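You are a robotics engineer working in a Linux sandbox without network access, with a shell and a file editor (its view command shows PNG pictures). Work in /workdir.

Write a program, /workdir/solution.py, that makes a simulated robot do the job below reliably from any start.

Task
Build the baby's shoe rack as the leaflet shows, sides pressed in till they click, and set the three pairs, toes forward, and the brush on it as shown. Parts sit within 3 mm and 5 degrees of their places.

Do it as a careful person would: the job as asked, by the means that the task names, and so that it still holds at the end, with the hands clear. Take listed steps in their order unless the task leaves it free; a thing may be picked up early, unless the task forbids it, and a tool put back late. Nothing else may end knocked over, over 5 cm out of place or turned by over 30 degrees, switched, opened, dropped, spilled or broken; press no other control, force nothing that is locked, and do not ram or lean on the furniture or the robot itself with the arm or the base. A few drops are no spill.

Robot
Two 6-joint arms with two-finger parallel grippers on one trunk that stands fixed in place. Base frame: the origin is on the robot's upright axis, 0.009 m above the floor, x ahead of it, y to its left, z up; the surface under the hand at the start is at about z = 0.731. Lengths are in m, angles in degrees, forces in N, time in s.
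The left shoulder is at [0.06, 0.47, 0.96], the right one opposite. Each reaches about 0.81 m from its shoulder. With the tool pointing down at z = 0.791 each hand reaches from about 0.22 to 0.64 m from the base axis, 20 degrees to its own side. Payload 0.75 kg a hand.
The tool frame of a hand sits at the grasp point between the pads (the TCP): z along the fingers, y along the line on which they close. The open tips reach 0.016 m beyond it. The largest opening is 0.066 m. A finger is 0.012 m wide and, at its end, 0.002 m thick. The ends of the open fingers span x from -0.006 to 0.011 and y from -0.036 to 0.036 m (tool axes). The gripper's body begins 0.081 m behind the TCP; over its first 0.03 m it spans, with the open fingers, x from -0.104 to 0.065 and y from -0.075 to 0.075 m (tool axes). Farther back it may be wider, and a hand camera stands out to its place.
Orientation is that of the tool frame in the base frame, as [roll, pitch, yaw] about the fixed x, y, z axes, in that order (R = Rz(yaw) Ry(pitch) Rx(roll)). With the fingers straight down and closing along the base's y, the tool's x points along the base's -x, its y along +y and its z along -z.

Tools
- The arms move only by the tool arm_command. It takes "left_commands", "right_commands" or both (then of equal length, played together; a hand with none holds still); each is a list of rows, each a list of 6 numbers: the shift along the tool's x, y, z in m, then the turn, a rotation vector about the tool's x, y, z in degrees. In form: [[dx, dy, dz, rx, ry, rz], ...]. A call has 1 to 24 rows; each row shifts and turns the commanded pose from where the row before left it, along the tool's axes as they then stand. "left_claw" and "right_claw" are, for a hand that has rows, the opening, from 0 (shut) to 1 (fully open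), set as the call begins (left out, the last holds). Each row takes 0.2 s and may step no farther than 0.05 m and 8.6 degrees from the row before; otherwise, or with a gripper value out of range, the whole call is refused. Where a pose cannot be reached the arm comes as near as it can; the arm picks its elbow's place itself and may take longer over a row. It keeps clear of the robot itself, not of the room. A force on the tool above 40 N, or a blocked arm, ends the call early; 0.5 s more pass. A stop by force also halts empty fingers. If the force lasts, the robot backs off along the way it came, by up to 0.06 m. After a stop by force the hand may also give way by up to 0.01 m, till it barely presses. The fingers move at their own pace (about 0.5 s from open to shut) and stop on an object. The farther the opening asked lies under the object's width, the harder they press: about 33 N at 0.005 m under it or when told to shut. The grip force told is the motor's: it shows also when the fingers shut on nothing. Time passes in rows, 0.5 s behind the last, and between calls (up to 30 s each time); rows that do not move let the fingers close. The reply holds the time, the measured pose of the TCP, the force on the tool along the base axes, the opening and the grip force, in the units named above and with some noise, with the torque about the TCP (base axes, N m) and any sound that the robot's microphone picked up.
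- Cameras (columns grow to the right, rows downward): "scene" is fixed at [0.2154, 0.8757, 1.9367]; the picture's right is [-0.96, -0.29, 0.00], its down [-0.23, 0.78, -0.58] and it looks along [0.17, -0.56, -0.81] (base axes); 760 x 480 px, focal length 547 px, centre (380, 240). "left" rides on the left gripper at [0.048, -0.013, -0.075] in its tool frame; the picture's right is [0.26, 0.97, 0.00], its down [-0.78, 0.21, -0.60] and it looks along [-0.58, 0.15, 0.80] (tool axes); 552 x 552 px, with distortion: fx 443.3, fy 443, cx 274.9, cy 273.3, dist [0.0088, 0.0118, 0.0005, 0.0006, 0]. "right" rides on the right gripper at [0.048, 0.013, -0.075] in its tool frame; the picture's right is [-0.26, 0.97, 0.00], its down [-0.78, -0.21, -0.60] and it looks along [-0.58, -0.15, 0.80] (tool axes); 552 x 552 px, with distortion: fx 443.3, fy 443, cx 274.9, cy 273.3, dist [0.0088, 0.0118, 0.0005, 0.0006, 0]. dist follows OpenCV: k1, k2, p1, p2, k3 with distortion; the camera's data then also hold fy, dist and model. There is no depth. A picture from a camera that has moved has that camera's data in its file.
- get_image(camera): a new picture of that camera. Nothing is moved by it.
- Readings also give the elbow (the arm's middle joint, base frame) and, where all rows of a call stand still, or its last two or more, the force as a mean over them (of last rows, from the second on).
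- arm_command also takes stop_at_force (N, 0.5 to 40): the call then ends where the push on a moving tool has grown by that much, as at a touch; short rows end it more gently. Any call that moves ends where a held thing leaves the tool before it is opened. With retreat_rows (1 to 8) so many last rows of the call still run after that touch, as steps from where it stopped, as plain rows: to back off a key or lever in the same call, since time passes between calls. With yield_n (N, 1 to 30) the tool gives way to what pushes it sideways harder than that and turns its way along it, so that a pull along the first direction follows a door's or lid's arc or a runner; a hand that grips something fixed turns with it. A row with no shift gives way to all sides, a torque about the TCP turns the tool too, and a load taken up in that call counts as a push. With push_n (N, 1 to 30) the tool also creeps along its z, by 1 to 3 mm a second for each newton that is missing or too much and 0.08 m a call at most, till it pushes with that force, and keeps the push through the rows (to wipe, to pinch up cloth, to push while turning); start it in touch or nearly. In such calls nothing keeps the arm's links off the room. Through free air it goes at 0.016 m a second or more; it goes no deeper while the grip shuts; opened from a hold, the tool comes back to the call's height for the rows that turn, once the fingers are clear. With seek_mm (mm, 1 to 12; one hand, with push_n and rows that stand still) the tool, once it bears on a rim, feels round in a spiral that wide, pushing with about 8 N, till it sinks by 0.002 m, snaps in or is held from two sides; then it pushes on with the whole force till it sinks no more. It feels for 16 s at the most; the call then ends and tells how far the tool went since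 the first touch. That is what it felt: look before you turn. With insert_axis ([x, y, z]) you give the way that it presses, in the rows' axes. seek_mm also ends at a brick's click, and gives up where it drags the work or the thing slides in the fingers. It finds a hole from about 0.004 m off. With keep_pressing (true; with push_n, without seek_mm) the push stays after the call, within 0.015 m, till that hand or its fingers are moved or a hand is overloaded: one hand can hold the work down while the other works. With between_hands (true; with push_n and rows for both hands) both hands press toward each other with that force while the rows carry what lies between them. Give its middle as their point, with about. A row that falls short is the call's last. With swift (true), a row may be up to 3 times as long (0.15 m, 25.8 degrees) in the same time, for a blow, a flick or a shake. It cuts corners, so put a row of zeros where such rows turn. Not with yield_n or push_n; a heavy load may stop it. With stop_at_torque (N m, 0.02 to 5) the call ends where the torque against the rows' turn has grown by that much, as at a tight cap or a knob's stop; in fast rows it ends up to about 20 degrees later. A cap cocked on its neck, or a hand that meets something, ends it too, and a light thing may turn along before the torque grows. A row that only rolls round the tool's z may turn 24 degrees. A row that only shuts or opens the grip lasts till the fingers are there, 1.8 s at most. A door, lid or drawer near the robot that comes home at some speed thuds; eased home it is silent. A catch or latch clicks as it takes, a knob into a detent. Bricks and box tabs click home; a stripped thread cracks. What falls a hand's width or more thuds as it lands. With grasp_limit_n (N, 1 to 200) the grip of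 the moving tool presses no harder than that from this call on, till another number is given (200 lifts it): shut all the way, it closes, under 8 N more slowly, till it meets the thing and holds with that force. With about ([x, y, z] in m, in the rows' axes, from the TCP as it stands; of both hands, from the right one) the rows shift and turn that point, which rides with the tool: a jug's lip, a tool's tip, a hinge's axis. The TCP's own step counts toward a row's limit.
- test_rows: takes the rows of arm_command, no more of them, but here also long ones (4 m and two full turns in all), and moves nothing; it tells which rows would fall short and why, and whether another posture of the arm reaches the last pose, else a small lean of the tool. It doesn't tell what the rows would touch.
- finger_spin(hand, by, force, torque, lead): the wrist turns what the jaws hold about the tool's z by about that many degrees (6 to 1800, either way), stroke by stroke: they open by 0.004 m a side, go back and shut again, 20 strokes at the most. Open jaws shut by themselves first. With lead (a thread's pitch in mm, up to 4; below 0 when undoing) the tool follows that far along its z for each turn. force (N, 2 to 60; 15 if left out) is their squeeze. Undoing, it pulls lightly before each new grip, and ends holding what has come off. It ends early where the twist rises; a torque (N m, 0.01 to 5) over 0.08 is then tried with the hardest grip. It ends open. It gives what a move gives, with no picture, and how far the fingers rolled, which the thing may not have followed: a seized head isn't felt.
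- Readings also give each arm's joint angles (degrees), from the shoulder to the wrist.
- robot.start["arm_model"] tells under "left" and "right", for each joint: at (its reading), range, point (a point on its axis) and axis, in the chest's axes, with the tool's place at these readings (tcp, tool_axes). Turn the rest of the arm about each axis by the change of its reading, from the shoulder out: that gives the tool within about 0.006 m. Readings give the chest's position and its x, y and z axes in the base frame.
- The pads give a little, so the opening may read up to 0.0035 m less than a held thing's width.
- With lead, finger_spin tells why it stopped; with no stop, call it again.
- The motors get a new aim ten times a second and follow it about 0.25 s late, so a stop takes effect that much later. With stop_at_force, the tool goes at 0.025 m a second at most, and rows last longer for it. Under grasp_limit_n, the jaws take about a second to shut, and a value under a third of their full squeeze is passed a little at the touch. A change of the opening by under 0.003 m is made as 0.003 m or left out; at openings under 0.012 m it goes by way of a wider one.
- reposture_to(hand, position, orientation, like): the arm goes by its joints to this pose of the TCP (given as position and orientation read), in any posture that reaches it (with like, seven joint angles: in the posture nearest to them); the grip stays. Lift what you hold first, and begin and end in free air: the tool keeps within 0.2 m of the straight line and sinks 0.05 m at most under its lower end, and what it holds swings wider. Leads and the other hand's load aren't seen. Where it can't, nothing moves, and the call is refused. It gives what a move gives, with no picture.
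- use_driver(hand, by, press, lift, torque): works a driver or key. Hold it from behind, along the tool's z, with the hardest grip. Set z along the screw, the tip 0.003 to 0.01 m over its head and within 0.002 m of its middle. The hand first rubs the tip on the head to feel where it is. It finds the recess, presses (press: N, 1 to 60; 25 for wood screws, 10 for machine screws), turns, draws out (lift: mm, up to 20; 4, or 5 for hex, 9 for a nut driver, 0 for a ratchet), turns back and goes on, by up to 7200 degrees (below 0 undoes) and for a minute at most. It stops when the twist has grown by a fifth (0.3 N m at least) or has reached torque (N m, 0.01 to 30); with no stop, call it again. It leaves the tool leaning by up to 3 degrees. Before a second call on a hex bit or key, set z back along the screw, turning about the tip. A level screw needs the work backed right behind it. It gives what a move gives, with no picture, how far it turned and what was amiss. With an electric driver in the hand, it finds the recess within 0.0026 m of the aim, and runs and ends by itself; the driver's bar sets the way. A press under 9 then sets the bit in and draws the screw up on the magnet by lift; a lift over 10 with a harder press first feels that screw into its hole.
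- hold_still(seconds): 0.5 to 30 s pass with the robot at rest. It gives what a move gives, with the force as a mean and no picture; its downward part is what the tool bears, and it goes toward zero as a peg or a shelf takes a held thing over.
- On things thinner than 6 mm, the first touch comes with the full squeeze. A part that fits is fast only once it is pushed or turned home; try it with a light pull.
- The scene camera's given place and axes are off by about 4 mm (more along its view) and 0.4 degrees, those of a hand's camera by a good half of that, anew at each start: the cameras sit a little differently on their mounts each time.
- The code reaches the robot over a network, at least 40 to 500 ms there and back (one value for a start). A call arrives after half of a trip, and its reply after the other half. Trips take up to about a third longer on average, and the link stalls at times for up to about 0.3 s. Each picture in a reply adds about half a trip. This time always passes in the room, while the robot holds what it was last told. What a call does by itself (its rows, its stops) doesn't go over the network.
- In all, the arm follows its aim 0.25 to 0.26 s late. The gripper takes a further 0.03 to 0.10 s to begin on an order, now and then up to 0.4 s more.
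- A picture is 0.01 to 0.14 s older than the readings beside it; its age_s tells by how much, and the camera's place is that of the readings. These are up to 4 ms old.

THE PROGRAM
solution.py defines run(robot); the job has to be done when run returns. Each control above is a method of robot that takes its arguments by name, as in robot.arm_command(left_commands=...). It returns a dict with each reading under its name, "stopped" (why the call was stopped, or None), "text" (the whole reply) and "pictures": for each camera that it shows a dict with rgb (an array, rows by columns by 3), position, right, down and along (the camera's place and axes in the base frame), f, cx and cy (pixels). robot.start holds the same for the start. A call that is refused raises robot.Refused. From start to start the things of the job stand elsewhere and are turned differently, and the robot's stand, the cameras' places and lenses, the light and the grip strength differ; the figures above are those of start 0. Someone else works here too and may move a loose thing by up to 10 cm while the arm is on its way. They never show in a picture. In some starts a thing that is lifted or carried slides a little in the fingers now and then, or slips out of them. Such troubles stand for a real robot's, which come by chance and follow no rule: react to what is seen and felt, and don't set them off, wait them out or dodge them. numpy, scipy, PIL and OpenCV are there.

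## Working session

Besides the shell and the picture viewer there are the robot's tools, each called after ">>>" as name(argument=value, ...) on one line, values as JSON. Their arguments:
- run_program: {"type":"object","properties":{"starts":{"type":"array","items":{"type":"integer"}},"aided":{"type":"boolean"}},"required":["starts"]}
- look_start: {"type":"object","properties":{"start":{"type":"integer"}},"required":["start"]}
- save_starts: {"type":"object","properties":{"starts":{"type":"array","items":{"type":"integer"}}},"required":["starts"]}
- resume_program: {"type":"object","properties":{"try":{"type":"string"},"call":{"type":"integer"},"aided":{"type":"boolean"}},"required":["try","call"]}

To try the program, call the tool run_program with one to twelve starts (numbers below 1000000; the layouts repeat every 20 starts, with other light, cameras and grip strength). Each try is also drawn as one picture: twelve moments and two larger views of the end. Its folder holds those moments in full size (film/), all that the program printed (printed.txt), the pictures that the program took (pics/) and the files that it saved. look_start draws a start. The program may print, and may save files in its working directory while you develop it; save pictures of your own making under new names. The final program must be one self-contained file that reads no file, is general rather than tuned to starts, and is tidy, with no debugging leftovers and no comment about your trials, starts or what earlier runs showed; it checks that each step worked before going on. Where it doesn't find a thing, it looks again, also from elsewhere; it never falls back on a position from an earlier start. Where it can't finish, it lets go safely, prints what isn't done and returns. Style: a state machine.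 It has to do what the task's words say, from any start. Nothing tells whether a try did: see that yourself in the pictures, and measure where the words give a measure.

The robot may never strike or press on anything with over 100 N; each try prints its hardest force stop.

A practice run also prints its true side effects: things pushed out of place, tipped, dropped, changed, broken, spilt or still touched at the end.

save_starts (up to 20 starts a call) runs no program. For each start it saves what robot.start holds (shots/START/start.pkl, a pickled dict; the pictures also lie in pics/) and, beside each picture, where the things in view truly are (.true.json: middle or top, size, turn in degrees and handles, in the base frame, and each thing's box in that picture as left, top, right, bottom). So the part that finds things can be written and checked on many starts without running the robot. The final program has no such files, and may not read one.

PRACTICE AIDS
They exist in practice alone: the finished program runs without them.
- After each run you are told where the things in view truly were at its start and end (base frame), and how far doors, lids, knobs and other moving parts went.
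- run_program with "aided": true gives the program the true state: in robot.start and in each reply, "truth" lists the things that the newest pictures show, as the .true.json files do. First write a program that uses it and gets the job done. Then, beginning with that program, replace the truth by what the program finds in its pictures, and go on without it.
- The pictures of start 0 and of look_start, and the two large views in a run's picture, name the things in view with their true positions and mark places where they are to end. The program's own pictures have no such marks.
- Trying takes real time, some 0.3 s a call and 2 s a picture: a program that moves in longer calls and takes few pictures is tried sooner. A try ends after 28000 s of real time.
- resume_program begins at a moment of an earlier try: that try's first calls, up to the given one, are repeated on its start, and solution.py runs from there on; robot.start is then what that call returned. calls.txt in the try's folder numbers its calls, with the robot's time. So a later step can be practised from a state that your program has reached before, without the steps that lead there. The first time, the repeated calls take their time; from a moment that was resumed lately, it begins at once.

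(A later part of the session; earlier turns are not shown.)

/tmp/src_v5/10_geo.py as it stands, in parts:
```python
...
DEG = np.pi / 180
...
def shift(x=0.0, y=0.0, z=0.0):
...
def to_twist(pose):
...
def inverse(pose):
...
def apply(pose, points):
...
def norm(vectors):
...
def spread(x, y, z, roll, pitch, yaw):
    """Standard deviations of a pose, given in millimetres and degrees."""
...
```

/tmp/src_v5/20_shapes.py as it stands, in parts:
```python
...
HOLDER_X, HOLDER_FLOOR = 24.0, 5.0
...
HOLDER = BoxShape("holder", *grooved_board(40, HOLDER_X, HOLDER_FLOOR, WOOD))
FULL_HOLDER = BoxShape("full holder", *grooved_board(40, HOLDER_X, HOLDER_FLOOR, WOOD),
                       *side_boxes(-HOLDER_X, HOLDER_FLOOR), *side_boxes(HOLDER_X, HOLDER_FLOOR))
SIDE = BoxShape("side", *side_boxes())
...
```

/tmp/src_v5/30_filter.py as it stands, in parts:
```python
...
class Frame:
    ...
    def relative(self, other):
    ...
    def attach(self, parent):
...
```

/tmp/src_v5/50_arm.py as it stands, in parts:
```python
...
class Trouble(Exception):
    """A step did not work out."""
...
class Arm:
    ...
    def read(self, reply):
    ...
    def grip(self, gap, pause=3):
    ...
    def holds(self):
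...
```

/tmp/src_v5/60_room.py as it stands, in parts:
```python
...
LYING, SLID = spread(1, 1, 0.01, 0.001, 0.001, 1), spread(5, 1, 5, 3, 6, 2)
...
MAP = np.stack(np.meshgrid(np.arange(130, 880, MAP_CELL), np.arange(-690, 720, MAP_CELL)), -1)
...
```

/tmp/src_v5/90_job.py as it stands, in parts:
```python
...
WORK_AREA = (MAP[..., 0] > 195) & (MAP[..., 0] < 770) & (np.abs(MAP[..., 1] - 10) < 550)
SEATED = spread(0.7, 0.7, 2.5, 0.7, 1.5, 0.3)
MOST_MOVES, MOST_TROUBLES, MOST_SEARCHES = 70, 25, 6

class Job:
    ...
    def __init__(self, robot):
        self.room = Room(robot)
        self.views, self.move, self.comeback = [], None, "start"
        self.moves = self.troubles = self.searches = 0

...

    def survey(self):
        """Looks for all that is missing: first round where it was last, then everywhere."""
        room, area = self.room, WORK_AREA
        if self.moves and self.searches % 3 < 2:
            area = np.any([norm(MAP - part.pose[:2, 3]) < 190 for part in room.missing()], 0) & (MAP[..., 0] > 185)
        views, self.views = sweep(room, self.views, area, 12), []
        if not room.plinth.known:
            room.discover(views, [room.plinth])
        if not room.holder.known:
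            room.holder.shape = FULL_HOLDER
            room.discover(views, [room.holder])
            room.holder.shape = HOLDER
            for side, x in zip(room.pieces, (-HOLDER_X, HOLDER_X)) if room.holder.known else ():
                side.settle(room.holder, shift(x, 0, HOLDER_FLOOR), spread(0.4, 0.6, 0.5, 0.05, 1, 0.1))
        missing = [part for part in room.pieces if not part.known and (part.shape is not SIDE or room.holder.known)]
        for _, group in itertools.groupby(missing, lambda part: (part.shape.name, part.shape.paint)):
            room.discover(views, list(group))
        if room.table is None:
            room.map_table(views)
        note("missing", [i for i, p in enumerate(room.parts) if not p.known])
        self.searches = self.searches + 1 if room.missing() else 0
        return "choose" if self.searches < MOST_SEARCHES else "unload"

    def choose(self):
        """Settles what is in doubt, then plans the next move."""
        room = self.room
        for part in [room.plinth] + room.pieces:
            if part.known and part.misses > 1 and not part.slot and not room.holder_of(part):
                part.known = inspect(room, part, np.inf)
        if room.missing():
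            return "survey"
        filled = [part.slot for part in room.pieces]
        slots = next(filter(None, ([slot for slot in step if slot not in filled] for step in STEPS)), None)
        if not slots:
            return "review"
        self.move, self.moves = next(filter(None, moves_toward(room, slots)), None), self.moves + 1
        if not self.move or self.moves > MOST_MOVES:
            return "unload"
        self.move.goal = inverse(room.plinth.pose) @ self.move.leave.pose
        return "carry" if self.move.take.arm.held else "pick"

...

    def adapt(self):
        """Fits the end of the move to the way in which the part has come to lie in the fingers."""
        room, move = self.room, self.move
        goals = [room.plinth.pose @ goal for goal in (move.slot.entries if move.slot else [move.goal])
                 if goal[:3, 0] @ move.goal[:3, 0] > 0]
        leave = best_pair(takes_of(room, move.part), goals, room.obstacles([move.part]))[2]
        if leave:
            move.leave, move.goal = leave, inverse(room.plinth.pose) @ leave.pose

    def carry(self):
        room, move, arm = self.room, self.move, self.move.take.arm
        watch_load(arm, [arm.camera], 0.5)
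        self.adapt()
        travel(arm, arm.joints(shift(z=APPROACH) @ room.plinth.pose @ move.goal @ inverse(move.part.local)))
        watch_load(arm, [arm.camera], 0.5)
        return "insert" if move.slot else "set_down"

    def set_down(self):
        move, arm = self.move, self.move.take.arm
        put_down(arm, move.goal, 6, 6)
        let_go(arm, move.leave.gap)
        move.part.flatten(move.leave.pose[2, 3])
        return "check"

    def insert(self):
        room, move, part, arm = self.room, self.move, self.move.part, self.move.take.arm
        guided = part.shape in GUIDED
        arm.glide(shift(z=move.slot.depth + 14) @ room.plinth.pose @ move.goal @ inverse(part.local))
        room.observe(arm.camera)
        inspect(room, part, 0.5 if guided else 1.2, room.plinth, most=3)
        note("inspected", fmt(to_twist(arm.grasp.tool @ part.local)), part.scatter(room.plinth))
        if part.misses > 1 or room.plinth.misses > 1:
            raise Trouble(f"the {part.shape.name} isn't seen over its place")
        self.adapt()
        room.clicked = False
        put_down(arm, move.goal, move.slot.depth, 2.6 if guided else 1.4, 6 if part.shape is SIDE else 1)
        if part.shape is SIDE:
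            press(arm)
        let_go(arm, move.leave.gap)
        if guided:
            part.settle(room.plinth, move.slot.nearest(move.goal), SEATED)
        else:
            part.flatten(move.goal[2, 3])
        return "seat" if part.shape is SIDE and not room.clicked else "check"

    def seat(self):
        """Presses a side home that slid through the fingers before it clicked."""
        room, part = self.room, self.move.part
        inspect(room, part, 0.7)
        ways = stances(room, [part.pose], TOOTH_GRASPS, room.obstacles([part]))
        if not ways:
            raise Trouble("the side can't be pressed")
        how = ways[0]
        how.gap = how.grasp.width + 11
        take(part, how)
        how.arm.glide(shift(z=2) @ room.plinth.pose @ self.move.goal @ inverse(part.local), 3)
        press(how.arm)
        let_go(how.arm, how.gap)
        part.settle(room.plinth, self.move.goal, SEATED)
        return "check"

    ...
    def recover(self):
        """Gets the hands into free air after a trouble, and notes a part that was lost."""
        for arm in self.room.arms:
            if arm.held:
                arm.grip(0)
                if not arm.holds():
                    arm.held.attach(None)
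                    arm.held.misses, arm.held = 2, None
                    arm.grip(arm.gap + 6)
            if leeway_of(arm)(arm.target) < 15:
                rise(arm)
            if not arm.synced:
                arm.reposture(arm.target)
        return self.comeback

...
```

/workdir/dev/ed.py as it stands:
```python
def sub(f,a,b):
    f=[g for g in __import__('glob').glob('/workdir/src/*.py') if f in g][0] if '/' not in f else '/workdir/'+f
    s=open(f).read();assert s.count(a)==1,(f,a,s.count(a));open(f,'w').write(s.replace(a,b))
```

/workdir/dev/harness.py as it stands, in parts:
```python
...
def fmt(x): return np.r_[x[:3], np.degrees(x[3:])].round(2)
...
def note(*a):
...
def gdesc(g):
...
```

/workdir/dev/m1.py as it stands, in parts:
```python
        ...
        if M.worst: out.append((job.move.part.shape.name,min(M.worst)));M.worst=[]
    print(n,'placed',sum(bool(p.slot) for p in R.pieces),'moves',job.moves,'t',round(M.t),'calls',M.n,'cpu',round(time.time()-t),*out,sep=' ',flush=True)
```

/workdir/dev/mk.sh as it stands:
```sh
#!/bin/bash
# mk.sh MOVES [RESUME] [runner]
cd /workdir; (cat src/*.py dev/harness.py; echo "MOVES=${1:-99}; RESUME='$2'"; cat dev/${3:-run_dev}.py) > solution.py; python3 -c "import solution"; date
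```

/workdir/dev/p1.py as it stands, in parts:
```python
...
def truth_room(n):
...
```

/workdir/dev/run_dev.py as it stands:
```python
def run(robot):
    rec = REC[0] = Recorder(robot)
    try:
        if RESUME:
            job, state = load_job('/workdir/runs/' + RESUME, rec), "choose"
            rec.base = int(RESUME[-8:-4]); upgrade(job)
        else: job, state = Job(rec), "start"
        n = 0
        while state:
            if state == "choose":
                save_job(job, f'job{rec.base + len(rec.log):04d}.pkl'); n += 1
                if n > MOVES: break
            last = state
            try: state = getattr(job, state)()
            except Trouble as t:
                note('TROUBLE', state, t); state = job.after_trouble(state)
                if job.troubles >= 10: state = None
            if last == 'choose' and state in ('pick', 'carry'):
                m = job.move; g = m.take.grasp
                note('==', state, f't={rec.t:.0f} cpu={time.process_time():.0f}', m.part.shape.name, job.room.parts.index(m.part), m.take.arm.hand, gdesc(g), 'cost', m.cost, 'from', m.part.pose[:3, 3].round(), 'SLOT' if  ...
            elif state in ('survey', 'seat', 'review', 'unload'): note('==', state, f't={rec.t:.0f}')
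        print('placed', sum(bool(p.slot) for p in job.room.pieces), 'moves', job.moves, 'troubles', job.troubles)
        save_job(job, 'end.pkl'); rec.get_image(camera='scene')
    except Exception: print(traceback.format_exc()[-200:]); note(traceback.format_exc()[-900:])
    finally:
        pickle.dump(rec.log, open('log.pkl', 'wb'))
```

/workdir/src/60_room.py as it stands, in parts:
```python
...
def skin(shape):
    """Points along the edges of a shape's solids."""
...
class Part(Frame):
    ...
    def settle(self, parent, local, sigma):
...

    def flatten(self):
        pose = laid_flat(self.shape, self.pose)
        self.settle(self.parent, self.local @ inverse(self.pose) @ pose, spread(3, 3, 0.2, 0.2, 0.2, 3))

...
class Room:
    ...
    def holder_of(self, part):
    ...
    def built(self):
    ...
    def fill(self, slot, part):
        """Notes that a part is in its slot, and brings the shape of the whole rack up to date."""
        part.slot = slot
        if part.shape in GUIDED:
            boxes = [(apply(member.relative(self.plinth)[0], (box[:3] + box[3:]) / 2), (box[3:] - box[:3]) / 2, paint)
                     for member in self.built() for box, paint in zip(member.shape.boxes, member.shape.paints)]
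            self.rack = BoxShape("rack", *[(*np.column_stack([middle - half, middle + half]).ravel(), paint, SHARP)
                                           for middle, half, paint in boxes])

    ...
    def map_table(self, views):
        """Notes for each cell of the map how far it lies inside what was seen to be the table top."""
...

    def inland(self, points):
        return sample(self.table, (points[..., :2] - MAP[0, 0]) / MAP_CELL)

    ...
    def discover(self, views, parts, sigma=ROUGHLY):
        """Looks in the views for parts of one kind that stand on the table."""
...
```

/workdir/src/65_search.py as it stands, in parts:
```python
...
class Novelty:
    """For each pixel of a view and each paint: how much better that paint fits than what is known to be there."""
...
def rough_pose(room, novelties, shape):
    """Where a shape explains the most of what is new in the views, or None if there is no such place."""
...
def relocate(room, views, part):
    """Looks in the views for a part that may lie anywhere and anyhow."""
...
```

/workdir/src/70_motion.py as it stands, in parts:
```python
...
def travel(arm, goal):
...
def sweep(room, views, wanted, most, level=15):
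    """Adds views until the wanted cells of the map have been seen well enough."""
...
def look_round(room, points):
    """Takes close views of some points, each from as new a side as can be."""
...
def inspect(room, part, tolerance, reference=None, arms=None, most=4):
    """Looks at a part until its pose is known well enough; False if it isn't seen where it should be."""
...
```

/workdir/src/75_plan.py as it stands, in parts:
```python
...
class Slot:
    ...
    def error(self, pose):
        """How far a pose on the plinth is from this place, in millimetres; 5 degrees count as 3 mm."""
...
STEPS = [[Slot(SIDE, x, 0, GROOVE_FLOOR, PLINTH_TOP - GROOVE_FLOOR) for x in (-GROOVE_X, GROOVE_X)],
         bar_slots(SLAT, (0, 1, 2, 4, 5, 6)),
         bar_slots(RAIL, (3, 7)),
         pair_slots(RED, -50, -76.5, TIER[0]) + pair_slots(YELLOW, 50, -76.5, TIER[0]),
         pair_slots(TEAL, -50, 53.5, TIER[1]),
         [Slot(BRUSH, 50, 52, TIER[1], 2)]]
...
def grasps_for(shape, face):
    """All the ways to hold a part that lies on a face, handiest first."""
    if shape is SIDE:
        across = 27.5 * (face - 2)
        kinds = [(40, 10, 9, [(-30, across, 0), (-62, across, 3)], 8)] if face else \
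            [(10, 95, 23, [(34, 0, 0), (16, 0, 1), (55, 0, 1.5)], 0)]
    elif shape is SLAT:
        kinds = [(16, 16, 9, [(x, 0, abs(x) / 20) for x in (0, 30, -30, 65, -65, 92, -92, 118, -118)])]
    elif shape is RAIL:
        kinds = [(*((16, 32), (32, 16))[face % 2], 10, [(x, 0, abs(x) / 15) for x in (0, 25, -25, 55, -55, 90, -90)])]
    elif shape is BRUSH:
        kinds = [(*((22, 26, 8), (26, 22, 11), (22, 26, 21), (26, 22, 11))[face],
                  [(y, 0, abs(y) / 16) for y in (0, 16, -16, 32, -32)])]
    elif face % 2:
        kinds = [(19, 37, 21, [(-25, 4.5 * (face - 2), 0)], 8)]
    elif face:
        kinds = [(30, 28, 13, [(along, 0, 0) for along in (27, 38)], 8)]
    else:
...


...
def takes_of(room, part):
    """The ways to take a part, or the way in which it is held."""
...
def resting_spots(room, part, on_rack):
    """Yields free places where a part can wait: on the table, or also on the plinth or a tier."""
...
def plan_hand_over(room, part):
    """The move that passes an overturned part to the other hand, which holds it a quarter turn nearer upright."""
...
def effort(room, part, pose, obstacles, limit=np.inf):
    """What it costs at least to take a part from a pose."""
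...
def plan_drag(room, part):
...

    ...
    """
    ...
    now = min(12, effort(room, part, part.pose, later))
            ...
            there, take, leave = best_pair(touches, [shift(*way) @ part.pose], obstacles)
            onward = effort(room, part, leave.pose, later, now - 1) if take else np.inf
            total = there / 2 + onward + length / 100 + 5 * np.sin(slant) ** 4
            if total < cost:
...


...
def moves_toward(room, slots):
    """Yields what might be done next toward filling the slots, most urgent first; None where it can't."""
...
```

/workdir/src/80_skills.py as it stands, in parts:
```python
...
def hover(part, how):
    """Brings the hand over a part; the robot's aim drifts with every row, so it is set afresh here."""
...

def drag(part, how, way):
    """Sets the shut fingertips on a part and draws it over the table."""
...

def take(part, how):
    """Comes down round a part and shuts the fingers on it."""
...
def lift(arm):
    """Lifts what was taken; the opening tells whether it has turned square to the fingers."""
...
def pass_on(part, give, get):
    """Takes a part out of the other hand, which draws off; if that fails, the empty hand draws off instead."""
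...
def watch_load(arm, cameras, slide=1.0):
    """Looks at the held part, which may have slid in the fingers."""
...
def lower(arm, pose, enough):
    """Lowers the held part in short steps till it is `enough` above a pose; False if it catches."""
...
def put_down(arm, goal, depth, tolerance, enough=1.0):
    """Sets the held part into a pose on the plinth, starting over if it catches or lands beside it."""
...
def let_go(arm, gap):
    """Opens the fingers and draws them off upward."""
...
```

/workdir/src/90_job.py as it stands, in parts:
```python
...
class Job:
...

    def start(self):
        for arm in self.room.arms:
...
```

```bash
cd /workdir/dev; python3 - <<'E'
from ed import sub
s=open('../src/90_job.py').read()
a=s.index('    def survey(self):');b=s.index('    def adapt(self):')
s=s[:a]+'''    def survey(self):
        """Looks over the whole table for the things as they were laid out."""
        room = self.room
        views, self.views = sweep(room, self.views, WORK_AREA, 12), []
        if not room.plinth.known:
            room.discover(views, [room.plinth])
        if not room.holder.known:
            room.holder.shape = FULL_HOLDER
            room.discover(views, [room.holder])
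            room.holder.shape = HOLDER
            for side, x in zip(room.pieces, (-HOLDER_X, HOLDER_X)) if room.holder.known else ():
                side.settle(room.holder, shift(x, 0, HOLDER_FLOOR), spread(0.4, 0.6, 0.5, 0.05, 1, 0.1))
        missing = [part for part in room.pieces if not part.known and part.shape is not SIDE]
        for _, group in itertools.groupby(missing, lambda part: (part.shape.name, part.shape.paint)):
            room.discover(views, list(group))
        room.map_table(views)
        note("missing", [i for i, p in enumerate(room.parts) if not p.known])
        return "choose"

    def search(self):
        """Looks for lost parts, which may lie anyhow: round where they were last, or else everywhere."""
        room, area = self.room, room.table_area()
        if self.searches % 2 and all(part.home is not None for part in room.missing()):
            area &= np.any([norm(MAP - part.pose[:2, 3]) < 180 for part in room.missing()], 0)
        views = sweep(room, [], area, 14)
        for part in room.missing():
            pose = rough_pose(room, [Novelty(room, view) for view in views], part.shape)
            if pose is not None:
                views += look_round(room, apply(pose, skin(part.shape)))
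            relocate(room, views, part)
            note("FOUND" if part.known else "NOT FOUND", part.shape.name, fmt(to_twist(part.pose)), "face", part.face)
        return "choose"

    def choose(self):
        """Settles what is in doubt, then plans the next move."""
        room = self.room
        for part in [room.plinth] + room.pieces:
            if part.known and part.misses > 1 and part not in room.built()[1:] and not room.holder_of(part):
                if not inspect(room, part, np.inf):
                    part.lose()
        self.searches = self.searches + 1 if room.missing() else 0
        if self.searches > MOST_SEARCHES:
            return "unload"
        if room.missing():
            return "search" if room.plinth.known and room.holder.known else "survey"
        filled = [part.slot for part in room.pieces]
        slots = next(filter(None, ([slot for slot in step if slot not in filled] for step in STEPS)), None)
        if not slots:
            return "review"
        self.move = move = next(filter(None, moves_toward(room, slots)), None)
        if not move or sum(part.moves for part in room.pieces) > MOST_MOVES:
            return "unload"
        move.goal = inverse(room.plinth.pose) @ move.leave.pose
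        move.part.moves += 1
        return move.kind if move.take.arm.held else "approach"

    def approach(self):
        part, how = self.move.part, self.move.take
        if not inspect(self.room, part, 0.6, arms=[how.arm], most=2) and part.misses:
            part.misses += 1
            return "choose"
        part.failed_grasps.append(how.grasp)
        hover(part, how)
        return "drag" if self.move.kind == "drag" else "pick"

    def drag(self):
        move = self.move
        draw_along(move.part, move.take, (move.leave.pose - move.take.pose)[:3, 3])
        return "check"

    def pick(self):
        part, how = self.move.part, self.move.take
        take(part, how)
        lift(how.arm)
        part.failed_grasps, part.setbacks = [], 0
        return self.move.kind

    def hand_over(self):
        """Passes an overturned part to the other hand."""
        room, part, giver = self.room, self.move.part, self.move.take.arm
        watch_load(giver, [giver.camera], 0.5)
        move = plan_hand_over(room, part)
        if not move:
            raise Trouble("the hands find no place to meet")
        note("meet", move.leave.pose[:3, 3], gdesc(move.get.grasp), move.leave.way, move.get.way, move.cost)
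        travel(giver, move.leave.q)
        watch_load(giver, [giver.camera], 0.5)
        inspect(room, part, 1.0, move.get.arm.tool, most=2)
        hover(part, move.get)
        pass_on(part, move.leave, move.get)
        watch_load(move.get.arm, [move.get.arm.camera, giver.camera], 0.5)
        return "choose"

'''+s[b:]
open('../src/90_job.py','w').write(s)
sub('80_skills','def drag(part, how, way):','def draw_along(part, how, way):')
sub('90_job','''self.moves = self.troubles = self.searches = 0''','''self.troubles = self.searches = 0''')
sub('90_job','''MOST_MOVES, MOST_TROUBLES, MOST_SEARCHES = 70, 25, 6''','''MOST_MOVES, MOST_TROUBLES, MOST_SEARCHES = 90, 25, 6''')
sub('90_job','''        put_down(arm, move.goal, 6, 6)
        let_go(arm, move.leave.gap)
        move.part.flatten(move.leave.pose[2, 3])
        return "check"
''','''        if move.part.setbacks > 1:
            return "give_back"
        put_down(arm, move.goal, 6, 6)
        let_go(arm, move.leave.gap)
        move.part.flatten()
        return "check"

    def give_back(self):
        """Lays down a part that isn't held as thought, to find it afresh."""
        move, arm = self.move, self.move.take.arm
        lower(arm, move.leave.pose, 1)
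        let_go(arm, move.leave.gap)
        move.part.lose()
        return "choose"
''')
sub('90_job','''        if move.part.setbacks > 1:
            return "give_back"
''','')
sub('90_job','''        return "insert" if move.slot else "set_down"''','''        return "insert" if move.slot else "give_back" if move.part.setbacks > 1 else "set_down"''')
sub('90_job','part.flatten(move.goal[2, 3])','part.flatten()')
sub('90_job','''        how.gap = how.grasp.width + 11
''','''        how.gap = how.grasp.width + 11
        hover(part, how)
''')
sub('90_job','''                arm.grip(0)
                if not arm.holds():
                    arm.held.attach(None)
                    arm.held.misses, arm.held = 2, None
''','''                arm.held.setbacks += 1
                arm.grip(0)
                if not arm.holds():
                    arm.held.lose()
                    arm.held = None
''')
sub('60_room','''    def flatten(self):''','''    def lose(self):
        self.attach(None)
        self.known, self.slot = False, None

    def flatten(self):''')
sub('60_room','''    def inland(self, points):''','''    def table_area(self):
        """The cells of the map that are on the table top or close by."""
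        return (cv2.dilate(self.table, np.ones((21, 21), np.uint8)) > 0) & (MAP[..., 0] > 180)

    def inland(self, points):''')
sub('dev/run_dev.py',"state in ('pick', 'carry')","state in ('approach', 'carry', 'hand_over')")
sub('dev/run_dev.py',"note('==', state, f't={rec.t:.0f} cpu","note('==', m.kind, f't={rec.t:.0f} cpu")
sub('dev/run_dev.py',"('survey', 'seat',","('survey', 'search', 'give_back', 'seat',")
sub('dev/run_dev.py',"job.moves","sum(p.moves for p in job.room.pieces)")
E
cat m1.py p1.py; cat n.sh
```

```text
# kinematic mock: whole job without physics or vision
from p1 import *
import lib
G=lib.__dict__
class Mock:
    class Refused(Exception): pass
    def __init__(s,R):
        s.R=R;s.start=R.robot.start;s.cmd={a.hand:links(a.tool.q)[6] for a in R.arms};s.q={a.hand:a.tool.q for a in R.arms};s.gap={h:66 for h in HANDS};s.t=0;s.n=0;s.rng=np.random.default_rng(0);s.worst=[]
    def reply(s):
        r=dict(stopped=None,text='',t=s.t);s.n+=1
        for h in HANDS:
            P=shift(*SHOULDER[h])@links(s.q[h]+SAG*gravity_torque(links(s.q[h])))[6]
            r.update({h+'_position':P[:3,3]/1e3,h+'_orientation':Rotation.from_matrix(P[:3,:3]).as_euler('xyz',degrees=True),h+'_finger_gap':s.gap[h]/1e3,h+'_contact_force':[0,0,0]})
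        if any(f.name=='press' for f in traceback.extract_stack(limit=8)): r['heard']='snap'
        return r
    def go(s,h):
        qa=solve_joints(s.cmd[h]@from_twist(s.rng.normal(0,1,6)*spread(.2,.2,.2,.08,.08,.08)))
        if qa is None: print('  UNREACHABLE');return
        s.q[h]=np.clip(s.q[h],qa-FRICTION,qa+FRICTION);a=s.R.arms[h=='right'];q=s.q[h]+SAG*gravity_torque(links(s.q[h]))
        c=clearance(a,q,s.gap[h],s.O)
        if min(c)<-1.5: s.worst.append((round(float(min(c)),1),'FB'[int(np.argmin(c))],[f.name for f in traceback.extract_stack()][2:-5]))
    def reposture_to(s,hand,position,orientation,like):
        M=shift(*np.array(position)*1e3-SHOULDER[hand]);M[:3,:3]=Rotation.from_euler('xyz',orientation,degrees=True).as_matrix();s.cmd[hand]=M;s.O=s.R.obstacles();s.go(hand);return s.reply()
    def arm_command(s,**k):
        h='left' if 'left_commands' in k else 'right';a=s.R.arms[h=='right'];s.O=s.R.obstacles([a.held])
        if h+'_claw' in k: s.gap[h]=max(66*k[h+'_claw'],a.grasp.width-1 if a.held else 0)
        for row in np.array(k[h+'_commands']):
            assert norm(row[:3])<.05 and norm(row[3:])<8.6
            s.cmd[h]=s.cmd[h]@from_twist(row*spread(1e3,1e3,1e3,1,1,1));s.t+=.2
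            if norm(row)>1e-6: s.go(h)
        s.t+=.9;return s.reply()
def observe(R,camera):
    view=copy.copy(camera.view);view.follow_camera();R.hide_robot(view);view.fits={p:None for p in R.parts};R.robot.t+=.6;R.robot.n+=1
    for p in {R.plinth,R.job.move.part if R.job.move else R.plinth,*[q for q in R.pieces if q.scatter(R.plinth)>.9 and q.slot]}:
        pose=p.relative(camera.frame)[0]
        if view.shows(apply(pose,corners(p.shape.bounds))) and plainness(expected_edges(view,p.shape,pose,R.bodies(view,[p]))).sum()>18:
            R.belief.cov[:]=foresee(R,view,[p]).cov;view.fits[p]=Record(good=True,absent=False)
    return view
Room.observe=observe;Arm.home_in=lib._home;G['note']=lambda *a:None
for n in map(int,sys.argv[1:]):
    R=truth_room(n);job=Job(R.robot);job.room=R;R.job=job;M=R.robot=Mock(R);R.belief.cov*=.003;t=time.time()
    for a in R.arms: a.reposture(a.rest)
    state='choose';out=[]
    while state:
        try: state=getattr(job,state)()
        except Trouble as e: out.append(f'{state} {job.move.part.shape.name}: {e}');state=job.after_trouble(state) if job.troubles<6 else None
        if M.worst: out.append((job.move.part.shape.name,min(M.worst)));M.worst=[]
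    print(n,'placed',sum(bool(p.slot) for p in R.pieces),'moves',job.moves,'t',round(M.t),'calls',M.n,'cpu',round(time.time()-t),*out,sep=' ',flush=True)
from lib import *
def truth_room(n):
    st=pickle.load(open(f'/workdir/shots/{n}/start.pkl','rb'));tr=truth(n);R=Room(Record(start=st,get_image=lambda camera:st));R.base.nominal=shift(z=-tr[0]['foot_top_z'][0]*1e3)
    v=R.shoot(R.scene)
    for t in tr:
        nm=[k for k in('plinth','slat','rail','brush','shoe','side') if k in t['name']][0];c=[p for p in R.parts if p.shape.name==nm and not p.known]
        if nm!='side' and c: c[0].settle(None,shift(*np.array(t['centre'][:2])*1e3)@turn(2,(t['yaw']+180*(nm=='shoe'))*DEG),LYING)
    R.match(v,R.plinth);R.discover_leaflet(v);fake_table(R)
    O=Obstacles(R.solids());R.holder.settle(None,max((shift(*R.plinth.pose[:3,3]+[x,y,0])@turn(2,a*DEG) for x in range(-60,61,15) for y in range(-230,-180,10) for a in range(-104,-73,3)),key=lambda P:O.distance(apply(P,skin(HOLDER))).min()),LYING)
    for side, x in zip(R.parts[3:5], (-HOLDER_X, HOLDER_X)): side.settle(R.holder, shift(x, 0, HOLDER_FLOOR), LYING)
    R.pieces=[p for p in R.pieces if p.known or p.settle(None,shift(450,560),LYING) or 1]
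    return R
def simulate(R):
    s=''
    for k in range(40):
        filled=[p.slot for p in R.pieces]
        slots = next(filter(None, ([slot for slot in step if slot not in filled] for step in STEPS)), None)
        if not slots: return s+f' DONE {k}'
        m=next(filter(None, moves_toward(R, slots)), None)
        if not m: return s+f' FAIL {slots[0].shape.name}'
        g=gdesc(m.take.grasp).split()
        if not m.slot or m.cost>4 or g[1] not in('roll0','roll-0'): s+=f' {m.part.shape.name[:2]}{R.parts.index(m.part)}{m.take.arm.hand[0].upper()}{g[0][4:]}/{g[1][4:]}({m.cost:.0f})'+('' if m.slot else f'>z{m.leave.pose[2,3]:.0f}')
        else: s+='.'
        m.part.settle(None,m.leave.pose,LYING);m.part.slot=m.slot
    return s+' LOOP'
if __name__=='__main__':
  for n in map(int,sys.argv[1:]):
    R=truth_room(n);t=time.time();print(f'{n} L{int(R.leaflet.known)}:',simulate(R),round(time.time()-t),'s',flush=True)
#!/bin/bash
# n.sh RUN [a b [width]] : compact notes, or all notes between two calls
f=$(ls -d /workdir/runs/$1)/notes.txt
if [ -z "$2" ]; then grep "==\|TROUBLE\|PLACED\|LEFT\|missing" $f | sed -E 's/ t=[0-9]+ cpu=[0-9]+//; s/== pick //; s/\. / /g; s/\.\]/]/g; s/\[ /[/g; s/(PLACED|LEFT) [a-z]+ \[(\S+ \S+ \S+) .*/\1 \2/' | awk '/PLACED|LEFT/{sub(/^\[[0-9]+\]/,"");printf " ->%s",$0;next}{printf "\n%s",$0}END{print ""}'
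else awk -v a=$2 -v b=$3 '{n=substr($1,2)+0; if(n>=a&&n<=b)print}' $f | grep -v "^\S*  rack" | cut -c1-${4:-170}; fi
```

```bash
cd /workdir/dev; python3 - <<'E'
from ed import sub
sub('90_job','''            note("FOUND" if''','''            for slot in self.open_slots() if part.known and part.shape is not SIDE else ():
                if slot.shape is part.shape and slot.error(part.relative(room.plinth)[0]) < 2.3:
                    room.fill(slot, part)
            note("FOUND" if''')
sub('90_job','''        filled = [part.slot for part in room.pieces]
        slots = next(filter(None, ([slot for slot in step if slot not in filled] for step in STEPS)), None)
        if not slots:
            return "review"
        self.move = move = next(filter(None, moves_toward(room, slots)), None)
''','''        if not self.open_slots():
            return "review"
        self.move = move = next(filter(None, moves_toward(room, self.open_slots())), None)
''')
sub('90_job','''    def start(self):''','''    def open_slots(self):
        """The empty slots of the first step that isn't done."""
        filled = [part.slot for part in self.room.pieces]
        return next(filter(None, ([slot for slot in step if slot not in filled] for step in STEPS)), [])

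    def start(self):''')
sub('60_room','''        part.slot = slot
''','''        part.slot = slot
        part.attach(self.plinth)
''')
sub('dev/m1.py',"job.moves","sum(p.moves for p in R.pieces)")
sub('dev/m1.py',"    state='choose';out=[]","""    state='choose';out=[]
    for i,f in eval(os.environ.get('FACES','{}')).items():
        p=R.parts[i];p.face=f;p.settle(None,next(resting_spots(R,p,False)),LYING)""")
sub('dev/n.sh','s/== pick //','s/== carry //')
sub('dev/n.sh','missing"','missing\\|FOUND"')
E
nproc; (FACES='{3:1,5:2,11:3}' python3 m1.py 9 & FACES='{19:2,13:1,15:3}' python3 m1.py 2 & python3 m1.py 11 & python3 m1.py 17 & wait) 2>&1 | tail -30
```

```text
2
The rack is built and filled.
17 placed 17 moves 22 t 1286 calls 745 cpu 89 ('shoe', (-5.3, 'F', ['take', 'glide'])) ('shoe', (-6.4, 'F', ['let_go', 'rise']))
Not done; not in place: shoe, shoe, shoe, brush.
2 placed 13 moves 19 t 1058 calls 622 cpu 109 ('shoe', (-2.5, 'F', ['take', 'glide']))
The rack is built and filled.
11 placed 17 moves 20 t 1198 calls 699 cpu 118
The rack is built and filled.
9 placed 17 moves 32 t 1740 calls 988 cpu 134 ('side', (-3.5, 'F', ['pass_on', 'rise'])) ('slat', (-43.4, 'F', ['draw_along', 'glide']))
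```

```bash
cd /workdir/dev; python3 - <<'E'
from ed import sub
sub('75_plan','''            onward = effort(room, part, leave.pose, later, now - 1) if take else np.inf
''','''            smooth = take and np.abs(take.q - leave.q).max() < 45 * DEG
            onward = effort(room, part, leave.pose, later, now - 1) if smooth else np.inf
''')
from p1 import *
R=truth_room(2)
for i in (3,5,11,19,13):
  for f in (1,2,3):
    p=R.parts[i];old=p.pose
    if p.shape is SIDE and f==2: continue
    p.face=f;p.settle(None,next(s for s in resting_spots(R,p,False) if 300<s[0,3]<520),LYING);t=time.time();T=takes_of(R,p);m=plan_hand_over(R,p)
    print(p.shape.name,f,len(T),m and (round(m.cost,1),m.take.arm.hand,gdesc(m.take.grasp),gdesc(m.get.grasp),m.leave.pose[:3,3].round().tolist(),m.leave.way.round(1).tolist(),m.get.way.round(1).tolist()),round(time.time()-t))
    p.settle(None,old,LYING)
E
```

```text
side 1 0 None 0
side 3 16 (np.float64(2.0), 'left', 'lean-135 roll-90 at[ -3. -30.  75.]', 'lean-20 roll0 at[ 0. 34. 72.]', [422.0, 176.0, 76.0], [0.2, 0.7, 0.6], [0.1, -0.7, 0.7]) 3
slat 1 121 (np.float64(2.5), 'left', 'lean-0 roll-90 at[ 0. -1.  8.]', 'lean10 roll0 at[-65.   0.   7.]', [467.0, 98.0, 98.0], [0.0, 0.7, 0.7], [0.3, -0.7, 0.7]) 4
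slat 2 162 (np.float64(3.1), 'left', 'lean-160 roll0 at[ 0. -0.  9.]', 'lean30 roll-90 at[30. -1.  8.]', [355.0, 43.0, 182.0], [-0.0, 0.8, 0.7], [-0.5, -0.6, 0.7]) 4
slat 3 153 (np.float64(2.6), 'left', 'lean180 roll90 at[0. 1. 8.]', 'lean-10 roll0 at[-65.   0.   7.]', [419.0, 86.0, 124.0], [0.1, 0.8, 0.6], [-0.7, -0.4, 0.6]) 4
rail 1 111 (np.float64(2.8), 'left', 'lean10 roll-90 at[ 0. -2. 16.]', 'lean10 roll0 at[-55.   0.  22.]', [424.0, 121.0, 90.0], [-0.3, 0.6, 0.8], [0.3, -0.7, 0.6]) 4
rail 2 191 (np.float64(2.7), 'left', 'lean-170 roll-0 at[ 0.  0. 10.]', 'lean170 roll90 at[-55.   2.  16.]', [382.0, 95.0, 93.0], [0.2, 0.6, 0.7], [-0.2, -0.7, 0.7]) 4
rail 3 115 (np.float64(2.8), 'left', 'lean-170 roll90 at[ 0.  2. 16.]', 'lean-10 roll0 at[-55.   0.  22.]', [476.0, 44.0, 88.0], [0.1, 0.7, 0.7], [-0.4, -0.6, 0.6]) 4
brush 1 143 (np.float64(2.8), 'right', 'lean-25 roll-90 at[ 0. 16. 13.]', 'lean20 roll0 at[ -0. -16.  18.]', [424.0, 128.0, 78.0], [0.3, -0.7, 0.7], [-0.4, 0.5, 0.7]) 4
brush 2 197 (np.float64(2.3), 'left', 'lean-170 roll-0 at[ 0.  0. 21.]', 'lean102 roll90 at[  0. -32.  13.]', [342.0, 162.0, 104.0], [-0.2, 0.7, 0.7], [0.5, -0.6, 0.7]) 6
brush 3 148 (np.float64(2.8), 'right', 'lean-178 roll90 at[-0.  0. 13.]', 'lean30 roll0 at[ -0. -32.  18.]', [352.0, 66.0, 74.0], [0.2, -0.8, 0.6], [0.4, 0.6, 0.7]) 4
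shoe 1 53 (np.float64(1.4), 'right', 'lean82 roll90 at[  5. -25.  18.]', 'lean-10 roll0 at[ 0. 27. 11.]', [364.0, -4.0, 92.0], [0.1, -0.8, 0.6], [-0.7, 0.4, 0.6]) 3
shoe 2 27 (np.float64(2.8), 'right', 'lean180 roll8 at[ 0. 27. 15.]', 'lean92 roll90 at[  5. -25.  18.]', [384.0, 35.0, 124.0], [0.2, -0.7, 0.7], [0.1, 0.7, 0.7]) 3
shoe 3 32 (np.float64(2.3), 'right', 'lean0 roll82 at[ -2. -25.  18.]', 'lean20 roll0 at[ 0. 27. 11.]', [446.0, 69.0, 109.0], [-0.7, -0.5, 0.5], [-0.2, 0.8, 0.5]) 4
```

```bash
cd /workdir/dev; python3 - <<'E'
from ed import sub
sub('75_plan','27.5 * (face - 2)','27.5 * (2 - face)')
sub('75_plan','[(-25, 4.5 * (face - 2), 0)], 8)','[(-25, 4.5 * (2 - face), 0)], 16)')
sub('75_plan','for along in (27, 38)], 8)','for along in (27, 38)], 16)')
from p1 import *
R=truth_room(2)
for i in (3,13):
  for f in (1,3,1,3):
    p=R.parts[i];old=p.pose
    p.face=f;p.settle(None,next(s for s in resting_spots(R,p,False) if 300<s[0,3]<520),LYING);t=time.time();T=takes_of(R,p);m=plan_hand_over(R,p)
    print(p.shape.name,f,len(T),m and (round(m.cost,1),gdesc(m.take.grasp),gdesc(m.get.grasp)))
    p.settle(None,old,LYING)
E
./mk.sh 99
```

```text
side 1 20 (np.float64(2.0), 'lean72 roll90 at[  3. -30.  20.]', 'lean-10 roll0 at[ 0. 34. 72.]')
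side 3 18 (np.float64(1.8), 'lean162 roll90 at[ -3. -30.  20.]', 'lean-0 roll0 at[ 0. 34. 72.]')
side 1 14 (np.float64(1.7), 'lean72 roll90 at[  3. -30.  20.]', 'lean-0 roll0 at[ 0. 34. 72.]')
side 3 24 (np.float64(1.8), 'lean172 roll90 at[ -2. -30.  20.]', 'lean-10 roll0 at[ 0. 34. 72.]')
shoe 1 76 (np.float64(1.4), 'lean92 roll90 at[  5. -25.   9.]', 'lean10 roll0 at[ 0. 12. 11.]')
shoe 3 85 (np.float64(1.4), 'lean-125 roll-90 at[ -1. -25.  10.]', 'lean20 roll0 at[ 0. 12. 11.]')
shoe 1 53 (np.float64(2.0), 'lean0 roll82 at[  6. -25.   9.]', 'lean10 roll0 at[ 0. 27. 11.]')
shoe 3 47 (np.float64(1.9), 'lean-145 roll-90 at[ -1. -25.  10.]', 'lean30 roll0 at[ 0. 27. 11.]')
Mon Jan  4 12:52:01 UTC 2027
```

>>> run_program(starts=[100,104,114,111,113,117], aided=true)

```text
start 100: the program ran to its end; ended at 1616 s after 991 calls; force stops 0; side effects: none; picture: runs/030_start100/film.png
truly, at the start (base frame, m): rack plinth middle [0.389, 0.115, 0.739], turned -92.0 degrees; rack slat middle [0.304, 0.421, 0.739], turned -96.0 degrees; rack slat middle [0.343, 0.398, 0.739], turned -94.0 degrees; rack slat middle [0.424, 0.385, 0.739], turned -93.0 degrees; heel rail middle [0.385, 0.395, 0.747], turned -94.0 degrees; rack slat middle [0.46, 0.385, 0.739], turned -93.0 degrees; rack slat middle [0.502, 0.401, 0.739], turned -93.0 degrees; rack slat middle [0.602, 0.113, 0.739], turned 107.0 degrees; heel rail middle [0.558, 0.384, 0.747], turned -96.0 degrees; pram shoe middle [0.587, -0.361, 0.745], turned 11.0 degrees; pram shoe middle [0.647, -0.098, 0.745], turned -31.0 degrees; pram shoe middle [0.293, -0.204, 0.745], turned 88.0 degrees; pram shoe middle [0.386, -0.382, 0.745], turned -161.0 degrees; pram shoe middle [0.413, -0.251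, 0.745], turned -174.0 degrees; pram shoe middle [0.547, -0.2, 0.745], turned 96.0 degrees; small shoe brush middle [0.501, -0.386, 0.744], turned 141.0 degrees
truly, at the end (base frame, m): rack plinth middle [0.389, 0.115, 0.739], turned -92.0 degrees; rack slat middle [0.472, 0.112, 0.823], turned 88.0 degrees; rack slat middle [0.31, 0.118, 0.768], turned 88.0 degrees; rack slat middle [0.278, 0.12, 0.768], turned 88.0 degrees; heel rail middle [0.375, 0.116, 0.776], turned -92.0 degrees; rack slat middle [0.408, 0.114, 0.823], turned 88.0 degrees; rack slat middle [0.342, 0.117, 0.768], turned 88.0 degrees; rack slat middle [0.44, 0.113, 0.823], turned 88.0 degrees; heel rail middle [0.504, 0.111, 0.831], turned -92.0 degrees; pram shoe middle [0.315, 0.189, 0.79], turned 88.0 degrees; pram shoe middle [0.312, 0.147, 0.79], turned 87.0 degrees; pram shoe middle [0.31, 0.092, 0.79], turned 87.0 degrees; pram shoe middle [0.31, 0.048, 0.79], turned 88.0 degrees; pram shoe middle [0.444, 0.184, 0.845], turned 87.0 degrees; pram shoe middle [0.442, 0.14, 0.845], turned 88.0 degrees; small shoe brush middle [0.438, 0.065, 0.844], turned 87.0 degrees
The rack is built and filled.
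placed 17 moves 24 troubles 0

start 104: the program ran to its end; ended at 155 s after 62 calls; force stops 0; side effects: none; picture: runs/030_start104/film.png
truly, at the start (base frame, m): rack plinth middle [0.395, 0.039, 0.748], turned -98.0 degrees; rack slat middle [0.319, 0.352, 0.748], turned -104.0 degrees; rack slat middle [0.373, 0.351, 0.748], turned -97.0 degrees; rack slat middle [0.456, 0.34, 0.748], turned -97.0 degrees; heel rail middle [0.419, 0.336, 0.756], turned -99.0 degrees; rack slat middle [0.499, 0.409, 0.748], turned -98.0 degrees; rack slat middle [0.534, 0.311, 0.748], turned -99.0 degrees; rack slat middle [0.647, 0.273, 0.748], turned 73.0 degrees; heel rail middle [0.585, 0.326, 0.756], turned -92.0 degrees; pram shoe middle [0.388, -0.424, 0.754], turned 5.0 degrees; pram shoe middle [0.554, -0.358, 0.754], turned -44.0 degrees; pram shoe middle [0.283, -0.238, 0.754], turned 86.0 degrees; pram shoe middle [0.279, -0.382, 0.754], turned -22.0 degrees; pram shoe middle [0.41, -0.246, 0.754], turned 87.0 degrees; pram shoe middle [0.411, -0.312, 0.754], turned 78.0 degrees; small shoe brush middle [0.615, 0.039, 0.753], turned 141.0 degrees
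truly, at the end (base frame, m): rack plinth middle [0.395, 0.039, 0.748], turned -98.0 degrees; rack slat middle [0.319, 0.352, 0.748], turned -104.0 degrees; rack slat middle [0.373, 0.351, 0.748], turned -97.0 degrees; rack slat middle [0.456, 0.34, 0.748], turned -97.0 degrees; heel rail middle [0.419, 0.336, 0.756], turned -99.0 degrees; rack slat middle [0.499, 0.409, 0.748], turned -98.0 degrees; rack slat middle [0.534, 0.311, 0.748], turned -99.0 degrees; rack slat middle [0.647, 0.273, 0.748], turned 73.0 degrees; heel rail middle [0.585, 0.326, 0.756], turned -92.0 degrees; pram shoe middle [0.388, -0.424, 0.754], turned 5.0 degrees; pram shoe middle [0.554, -0.358, 0.754], turned -44.0 degrees; pram shoe middle [0.283, -0.238, 0.754], turned 86.0 degrees; pram shoe middle [0.279, -0.382, 0.754], turned -22.0 degrees; pram shoe middle [0.41, -0.246, 0.754], turned 87.0 degrees; pram shoe middle [0.411, -0.312, 0.754], turned 78.0 degrees; small shoe brush middle [0.615, 0.039, 0.753], turned 141.0 degrees
py", line 2280, in search
    room, area = self.room, room.table_area()
                            ^^^^
UnboundLocalError: cannot access local variable 'room' where it is not associated with a value

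start 114: the program ran to its end; ended at 2364 s after 1256 calls; force stops 0; side effects: none; picture: runs/030_start114/film.png
truly, at the start (base frame, m): rack plinth middle [0.42, 0.086, 0.74], turned 93.0 degrees; rack slat middle [0.216, 0.377, 0.74], turned -86.0 degrees; rack slat middle [0.267, 0.371, 0.74], turned -90.0 degrees; rack slat middle [0.349, 0.383, 0.74], turned -90.0 degrees; heel rail middle [0.307, 0.369, 0.748], turned -88.0 degrees; rack slat middle [0.558, 0.46, 0.74], turned -85.0 degrees; rack slat middle [0.609, 0.4, 0.74], turned -86.0 degrees; rack slat middle [0.503, 0.428, 0.74], turned -86.0 degrees; heel rail middle [0.439, 0.445, 0.748], turned -96.0 degrees; pram shoe middle [0.7, -0.195, 0.746], turned -103.0 degrees; pram shoe middle [0.483, -0.26, 0.746], turned -92.0 degrees; pram shoe middle [0.349, -0.247, 0.746], turned 99.0 degrees; pram shoe middle [0.279, -0.311, 0.746], turned 94.0 degrees; pram shoe middle [0.619, -0.358, 0.746], turned 47.0 degrees; pram shoe middle [0.39, -0.42, 0.746], turned -14.0 degrees; small shoe brush middle [0.578, -0.114, 0.745], turned -62.0 degrees
truly, at the end (base frame, m): rack plinth middle [0.42, 0.087, 0.74], turned 93.0 degrees; rack slat middle [0.4, 0.086, 0.824], turned -87.0 degrees; rack slat middle [0.466, 0.09, 0.769], turned 93.0 degrees; rack slat middle [0.53, 0.094, 0.769], turned -87.0 degrees; heel rail middle [0.433, 0.088, 0.777], turned -87.0 degrees; rack slat middle [0.336, 0.082, 0.824], turned -87.0 degrees; rack slat middle [0.498, 0.092, 0.769], turned -87.0 degrees; rack slat middle [0.368, 0.084, 0.824], turned -87.0 degrees; heel rail middle [0.304, 0.08, 0.832], turned -87.0 degrees; pram shoe middle [0.501, 0.02, 0.791], turned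 -87.0 degrees; pram shoe middle [0.498, 0.065, 0.791], turned -86.0 degrees; pram shoe middle [0.496, 0.12, 0.791], turned -87.0 degrees; pram shoe middle [0.49, 0.164, 0.791], turned -86.0 degrees; pram shoe middle [0.371, 0.013, 0.846], turned -86.0 degrees; pram shoe middle [0.37, 0.057, 0.846], turned -85.0 degrees; small shoe brush middle [0.366, 0.133, 0.845], turned -85.0 degrees
The rack is built and filled.
placed 17 moves 27 troubles 2

start 111: the program ran to its end; ended at 137 s after 58 calls; force stops 0; side effects: none; picture: runs/030_start111/film.png
truly, at the start (base frame, m): rack plinth middle [0.362, 0.017, 0.754], turned -91.0 degrees; rack slat middle [0.183, 0.331, 0.754], turned -87.0 degrees; rack slat middle [0.219, 0.316, 0.754], turned -89.0 degrees; rack slat middle [0.335, 0.297, 0.754], turned -88.0 degrees; heel rail middle [0.299, 0.317, 0.762], turned -87.0 degrees; rack slat middle [0.375, 0.314, 0.754], turned -84.0 degrees; rack slat middle [0.432, 0.335, 0.754], turned -82.0 degrees; rack slat middle [0.573, 0.232, 0.754], turned -80.0 degrees; heel rail middle [0.498, 0.361, 0.762], turned -90.0 degrees; pram shoe middle [0.671, -0.257, 0.76], turned 96.0 degrees; pram shoe middle [0.507, -0.436, 0.76], turned -101.0 degrees; pram shoe middle [0.573, -0.213, 0.76], turned 176.0 degrees; pram shoe middle [0.29, -0.401, 0.76], turned 97.0 degrees; pram shoe middle [0.331, -0.268, 0.76], turned 88.0 degrees; pram shoe middle [0.417, -0.341, 0.76], turned 85.0 degrees; small shoe brush middle [0.613, -0.06, 0.759], turned -169.0 degrees
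truly, at the end (base frame, m): rack plinth middle [0.362, 0.017, 0.754], turned -91.0 degrees; rack slat middle [0.183, 0.331, 0.754], turned -87.0 degrees; rack slat middle [0.219, 0.316, 0.754], turned -89.0 degrees; rack slat middle [0.335, 0.297, 0.754], turned -88.0 degrees; heel rail middle [0.299, 0.317, 0.762], turned -87.0 degrees; rack slat middle [0.375, 0.314, 0.754], turned -84.0 degrees; rack slat middle [0.432, 0.335, 0.754], turned -82.0 degrees; rack slat middle [0.573, 0.232, 0.754], turned -80.0 degrees; heel rail middle [0.498, 0.361, 0.762], turned -90.0 degrees; pram shoe middle [0.671, -0.257, 0.76], turned 96.0 degrees; pram shoe middle [0.507, -0.436, 0.76], turned -101.0 degrees; pram shoe middle [0.573, -0.213, 0.76], turned 176.0 degrees; pram shoe middle [0.29, -0.401, 0.76], turned 97.0 degrees; pram shoe middle [0.331, -0.268, 0.76], turned 88.0 degrees; pram shoe middle [0.417, -0.341, 0.76], turned 85.0 degrees; small shoe brush middle [0.613, -0.06, 0.759], turned -169.0 degrees
py", line 2280, in search
    room, area = self.room, room.table_area()
                            ^^^^
UnboundLocalError: cannot access local variable 'room' where it is not associated with a value

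start 113: the program ran to its end; ended at 2378 s after 1189 calls; force stops 1, the hardest at 41 N; side effects: none; picture: runs/030_start113/film.png
truly, at the start (base frame, m): rack plinth middle [0.428, 0.001, 0.745], turned -85.0 degrees; rack slat middle [0.279, 0.291, 0.745], turned -83.0 degrees; rack slat middle [0.312, 0.28, 0.745], turned -83.0 degrees; rack slat middle [0.401, 0.284, 0.745], turned -83.0 degrees; heel rail middle [0.347, 0.292, 0.753], turned -86.0 degrees; rack slat middle [0.456, 0.303, 0.745], turned -77.0 degrees; rack slat middle [0.63, 0.239, 0.745], turned 101.0 degrees; rack slat middle [0.555, 0.31, 0.745], turned -81.0 degrees; heel rail middle [0.507, 0.301, 0.753], turned -85.0 degrees; pram shoe middle [0.656, -0.327, 0.751], turned 21.0 degrees; pram shoe middle [0.669, -0.13, 0.751], turned 99.0 degrees; pram shoe middle [0.508, -0.463, 0.751], turned 74.0 degrees; pram shoe middle [0.371, -0.416, 0.751], turned 162.0 degrees; pram shoe middle [0.519, -0.289, 0.751], turned 82.0 degrees; pram shoe middle [0.479, -0.38, 0.751], turned 88.0 degrees; small shoe brush middle [0.711, -0.217, 0.75], turned -167.0 degrees
truly, at the end (base frame, m): rack plinth middle [0.428, 0.001, 0.745], turned -85.0 degrees; rack slat middle [0.35, -0.006, 0.774], turned -85.0 degrees; rack slat middle [0.448, 0.002, 0.829], turned -85.0 degrees; rack slat middle [0.512, 0.008, 0.829], turned -85.0 degrees; heel rail middle [0.543, 0.01, 0.837], turned -85.0 degrees; rack slat middle [0.382, -0.003, 0.774], turned 95.0 degrees; rack slat middle [0.48, 0.005, 0.829], turned 95.0 degrees; rack slat middle [0.318, -0.009, 0.774], turned 95.0 degrees; heel rail middle [0.414, 0.0, 0.782], turned -85.0 degrees; pram shoe middle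 [0.347, 0.064, 0.796], turned 95.0 degrees; pram shoe middle [0.349, 0.022, 0.796], turned 96.0 degrees; pram shoe middle [0.354, -0.033, 0.796], turned 94.0 degrees; pram shoe middle [0.357, -0.076, 0.796], turned 96.0 degrees; pram shoe middle [0.474, 0.077, 0.851], turned 94.0 degrees; pram shoe middle [0.479, 0.032, 0.851], turned 93.0 degrees; small shoe brush middle [0.483, -0.043, 0.85], turned 94.0 degrees
The rack is built and filled.
placed 17 moves 25 troubles 1

start 117: the program ran to its end; ended at 2208 s after 1037 calls; force stops 0; side effects: none; picture: runs/030_start117/film.png
truly, at the start (base frame, m): rack plinth middle [0.421, 0.087, 0.753], turned -92.0 degrees; rack slat middle [0.299, 0.363, 0.753], turned -96.0 degrees; rack slat middle [0.348, 0.41, 0.753], turned -93.0 degrees; rack slat middle [0.434, 0.397, 0.753], turned -93.0 degrees; heel rail middle [0.395, 0.369, 0.761], turned 88.0 degrees; rack slat middle [0.472, 0.384, 0.753], turned -92.0 degrees; rack slat middle [0.524, 0.411, 0.753], turned -92.0 degrees; rack slat middle [0.625, 0.378, 0.753], turned -89.0 degrees; heel rail middle [0.556, 0.38, 0.761], turned -92.0 degrees; pram shoe middle [0.617, -0.242, 0.759], turned 117.0 degrees; pram shoe middle [0.418, -0.392, 0.759], turned 3.0 degrees; pram shoe middle [0.299, -0.207, 0.759], turned 75.0 degrees; pram shoe middle [0.296, -0.309, 0.759], turned 43.0 degrees; pram shoe middle [0.474, -0.26, 0.759], turned 176.0 degrees; pram shoe middle [0.642, 0.032, 0.759], turned 174.0 degrees; small shoe brush middle [0.67, -0.353, 0.758], turned 148.0 degrees
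truly, at the end (base frame, m): rack plinth middle [0.421, 0.087, 0.753], turned -92.0 degrees; rack slat middle [0.505, 0.083, 0.837], turned 88.0 degrees; rack slat middle [0.311, 0.091, 0.782], turned 88.0 degrees; rack slat middle [0.376, 0.089, 0.782], turned 88.0 degrees; heel rail middle [0.407, 0.087, 0.79], turned 88.0 degrees; rack slat middle [0.343, 0.09, 0.782], turned 88.0 degrees; rack slat middle [0.473, 0.085, 0.837], turned -92.0 degrees; rack slat middle [0.442, 0.085, 0.837], turned 88.0 degrees; heel rail middle [0.537, 0.082, 0.845], turned -92.0 degrees; pram shoe middle [0.348, 0.16, 0.804], turned 88.0 degrees; pram shoe middle [0.346, 0.118, 0.804], turned 87.0 degrees; pram shoe middle [0.344, 0.063, 0.804], turned 87.0 degrees; pram shoe middle [0.343, 0.019, 0.804], turned 88.0 degrees; pram shoe middle [0.477, 0.155, 0.859], turned 86.0 degrees; pram shoe middle [0.476, 0.113, 0.859], turned 88.0 degrees; small shoe brush middle [0.471, 0.037, 0.858], turned 87.0 degrees
The rack is built and filled.
placed 17 moves 23 troubles 0
```

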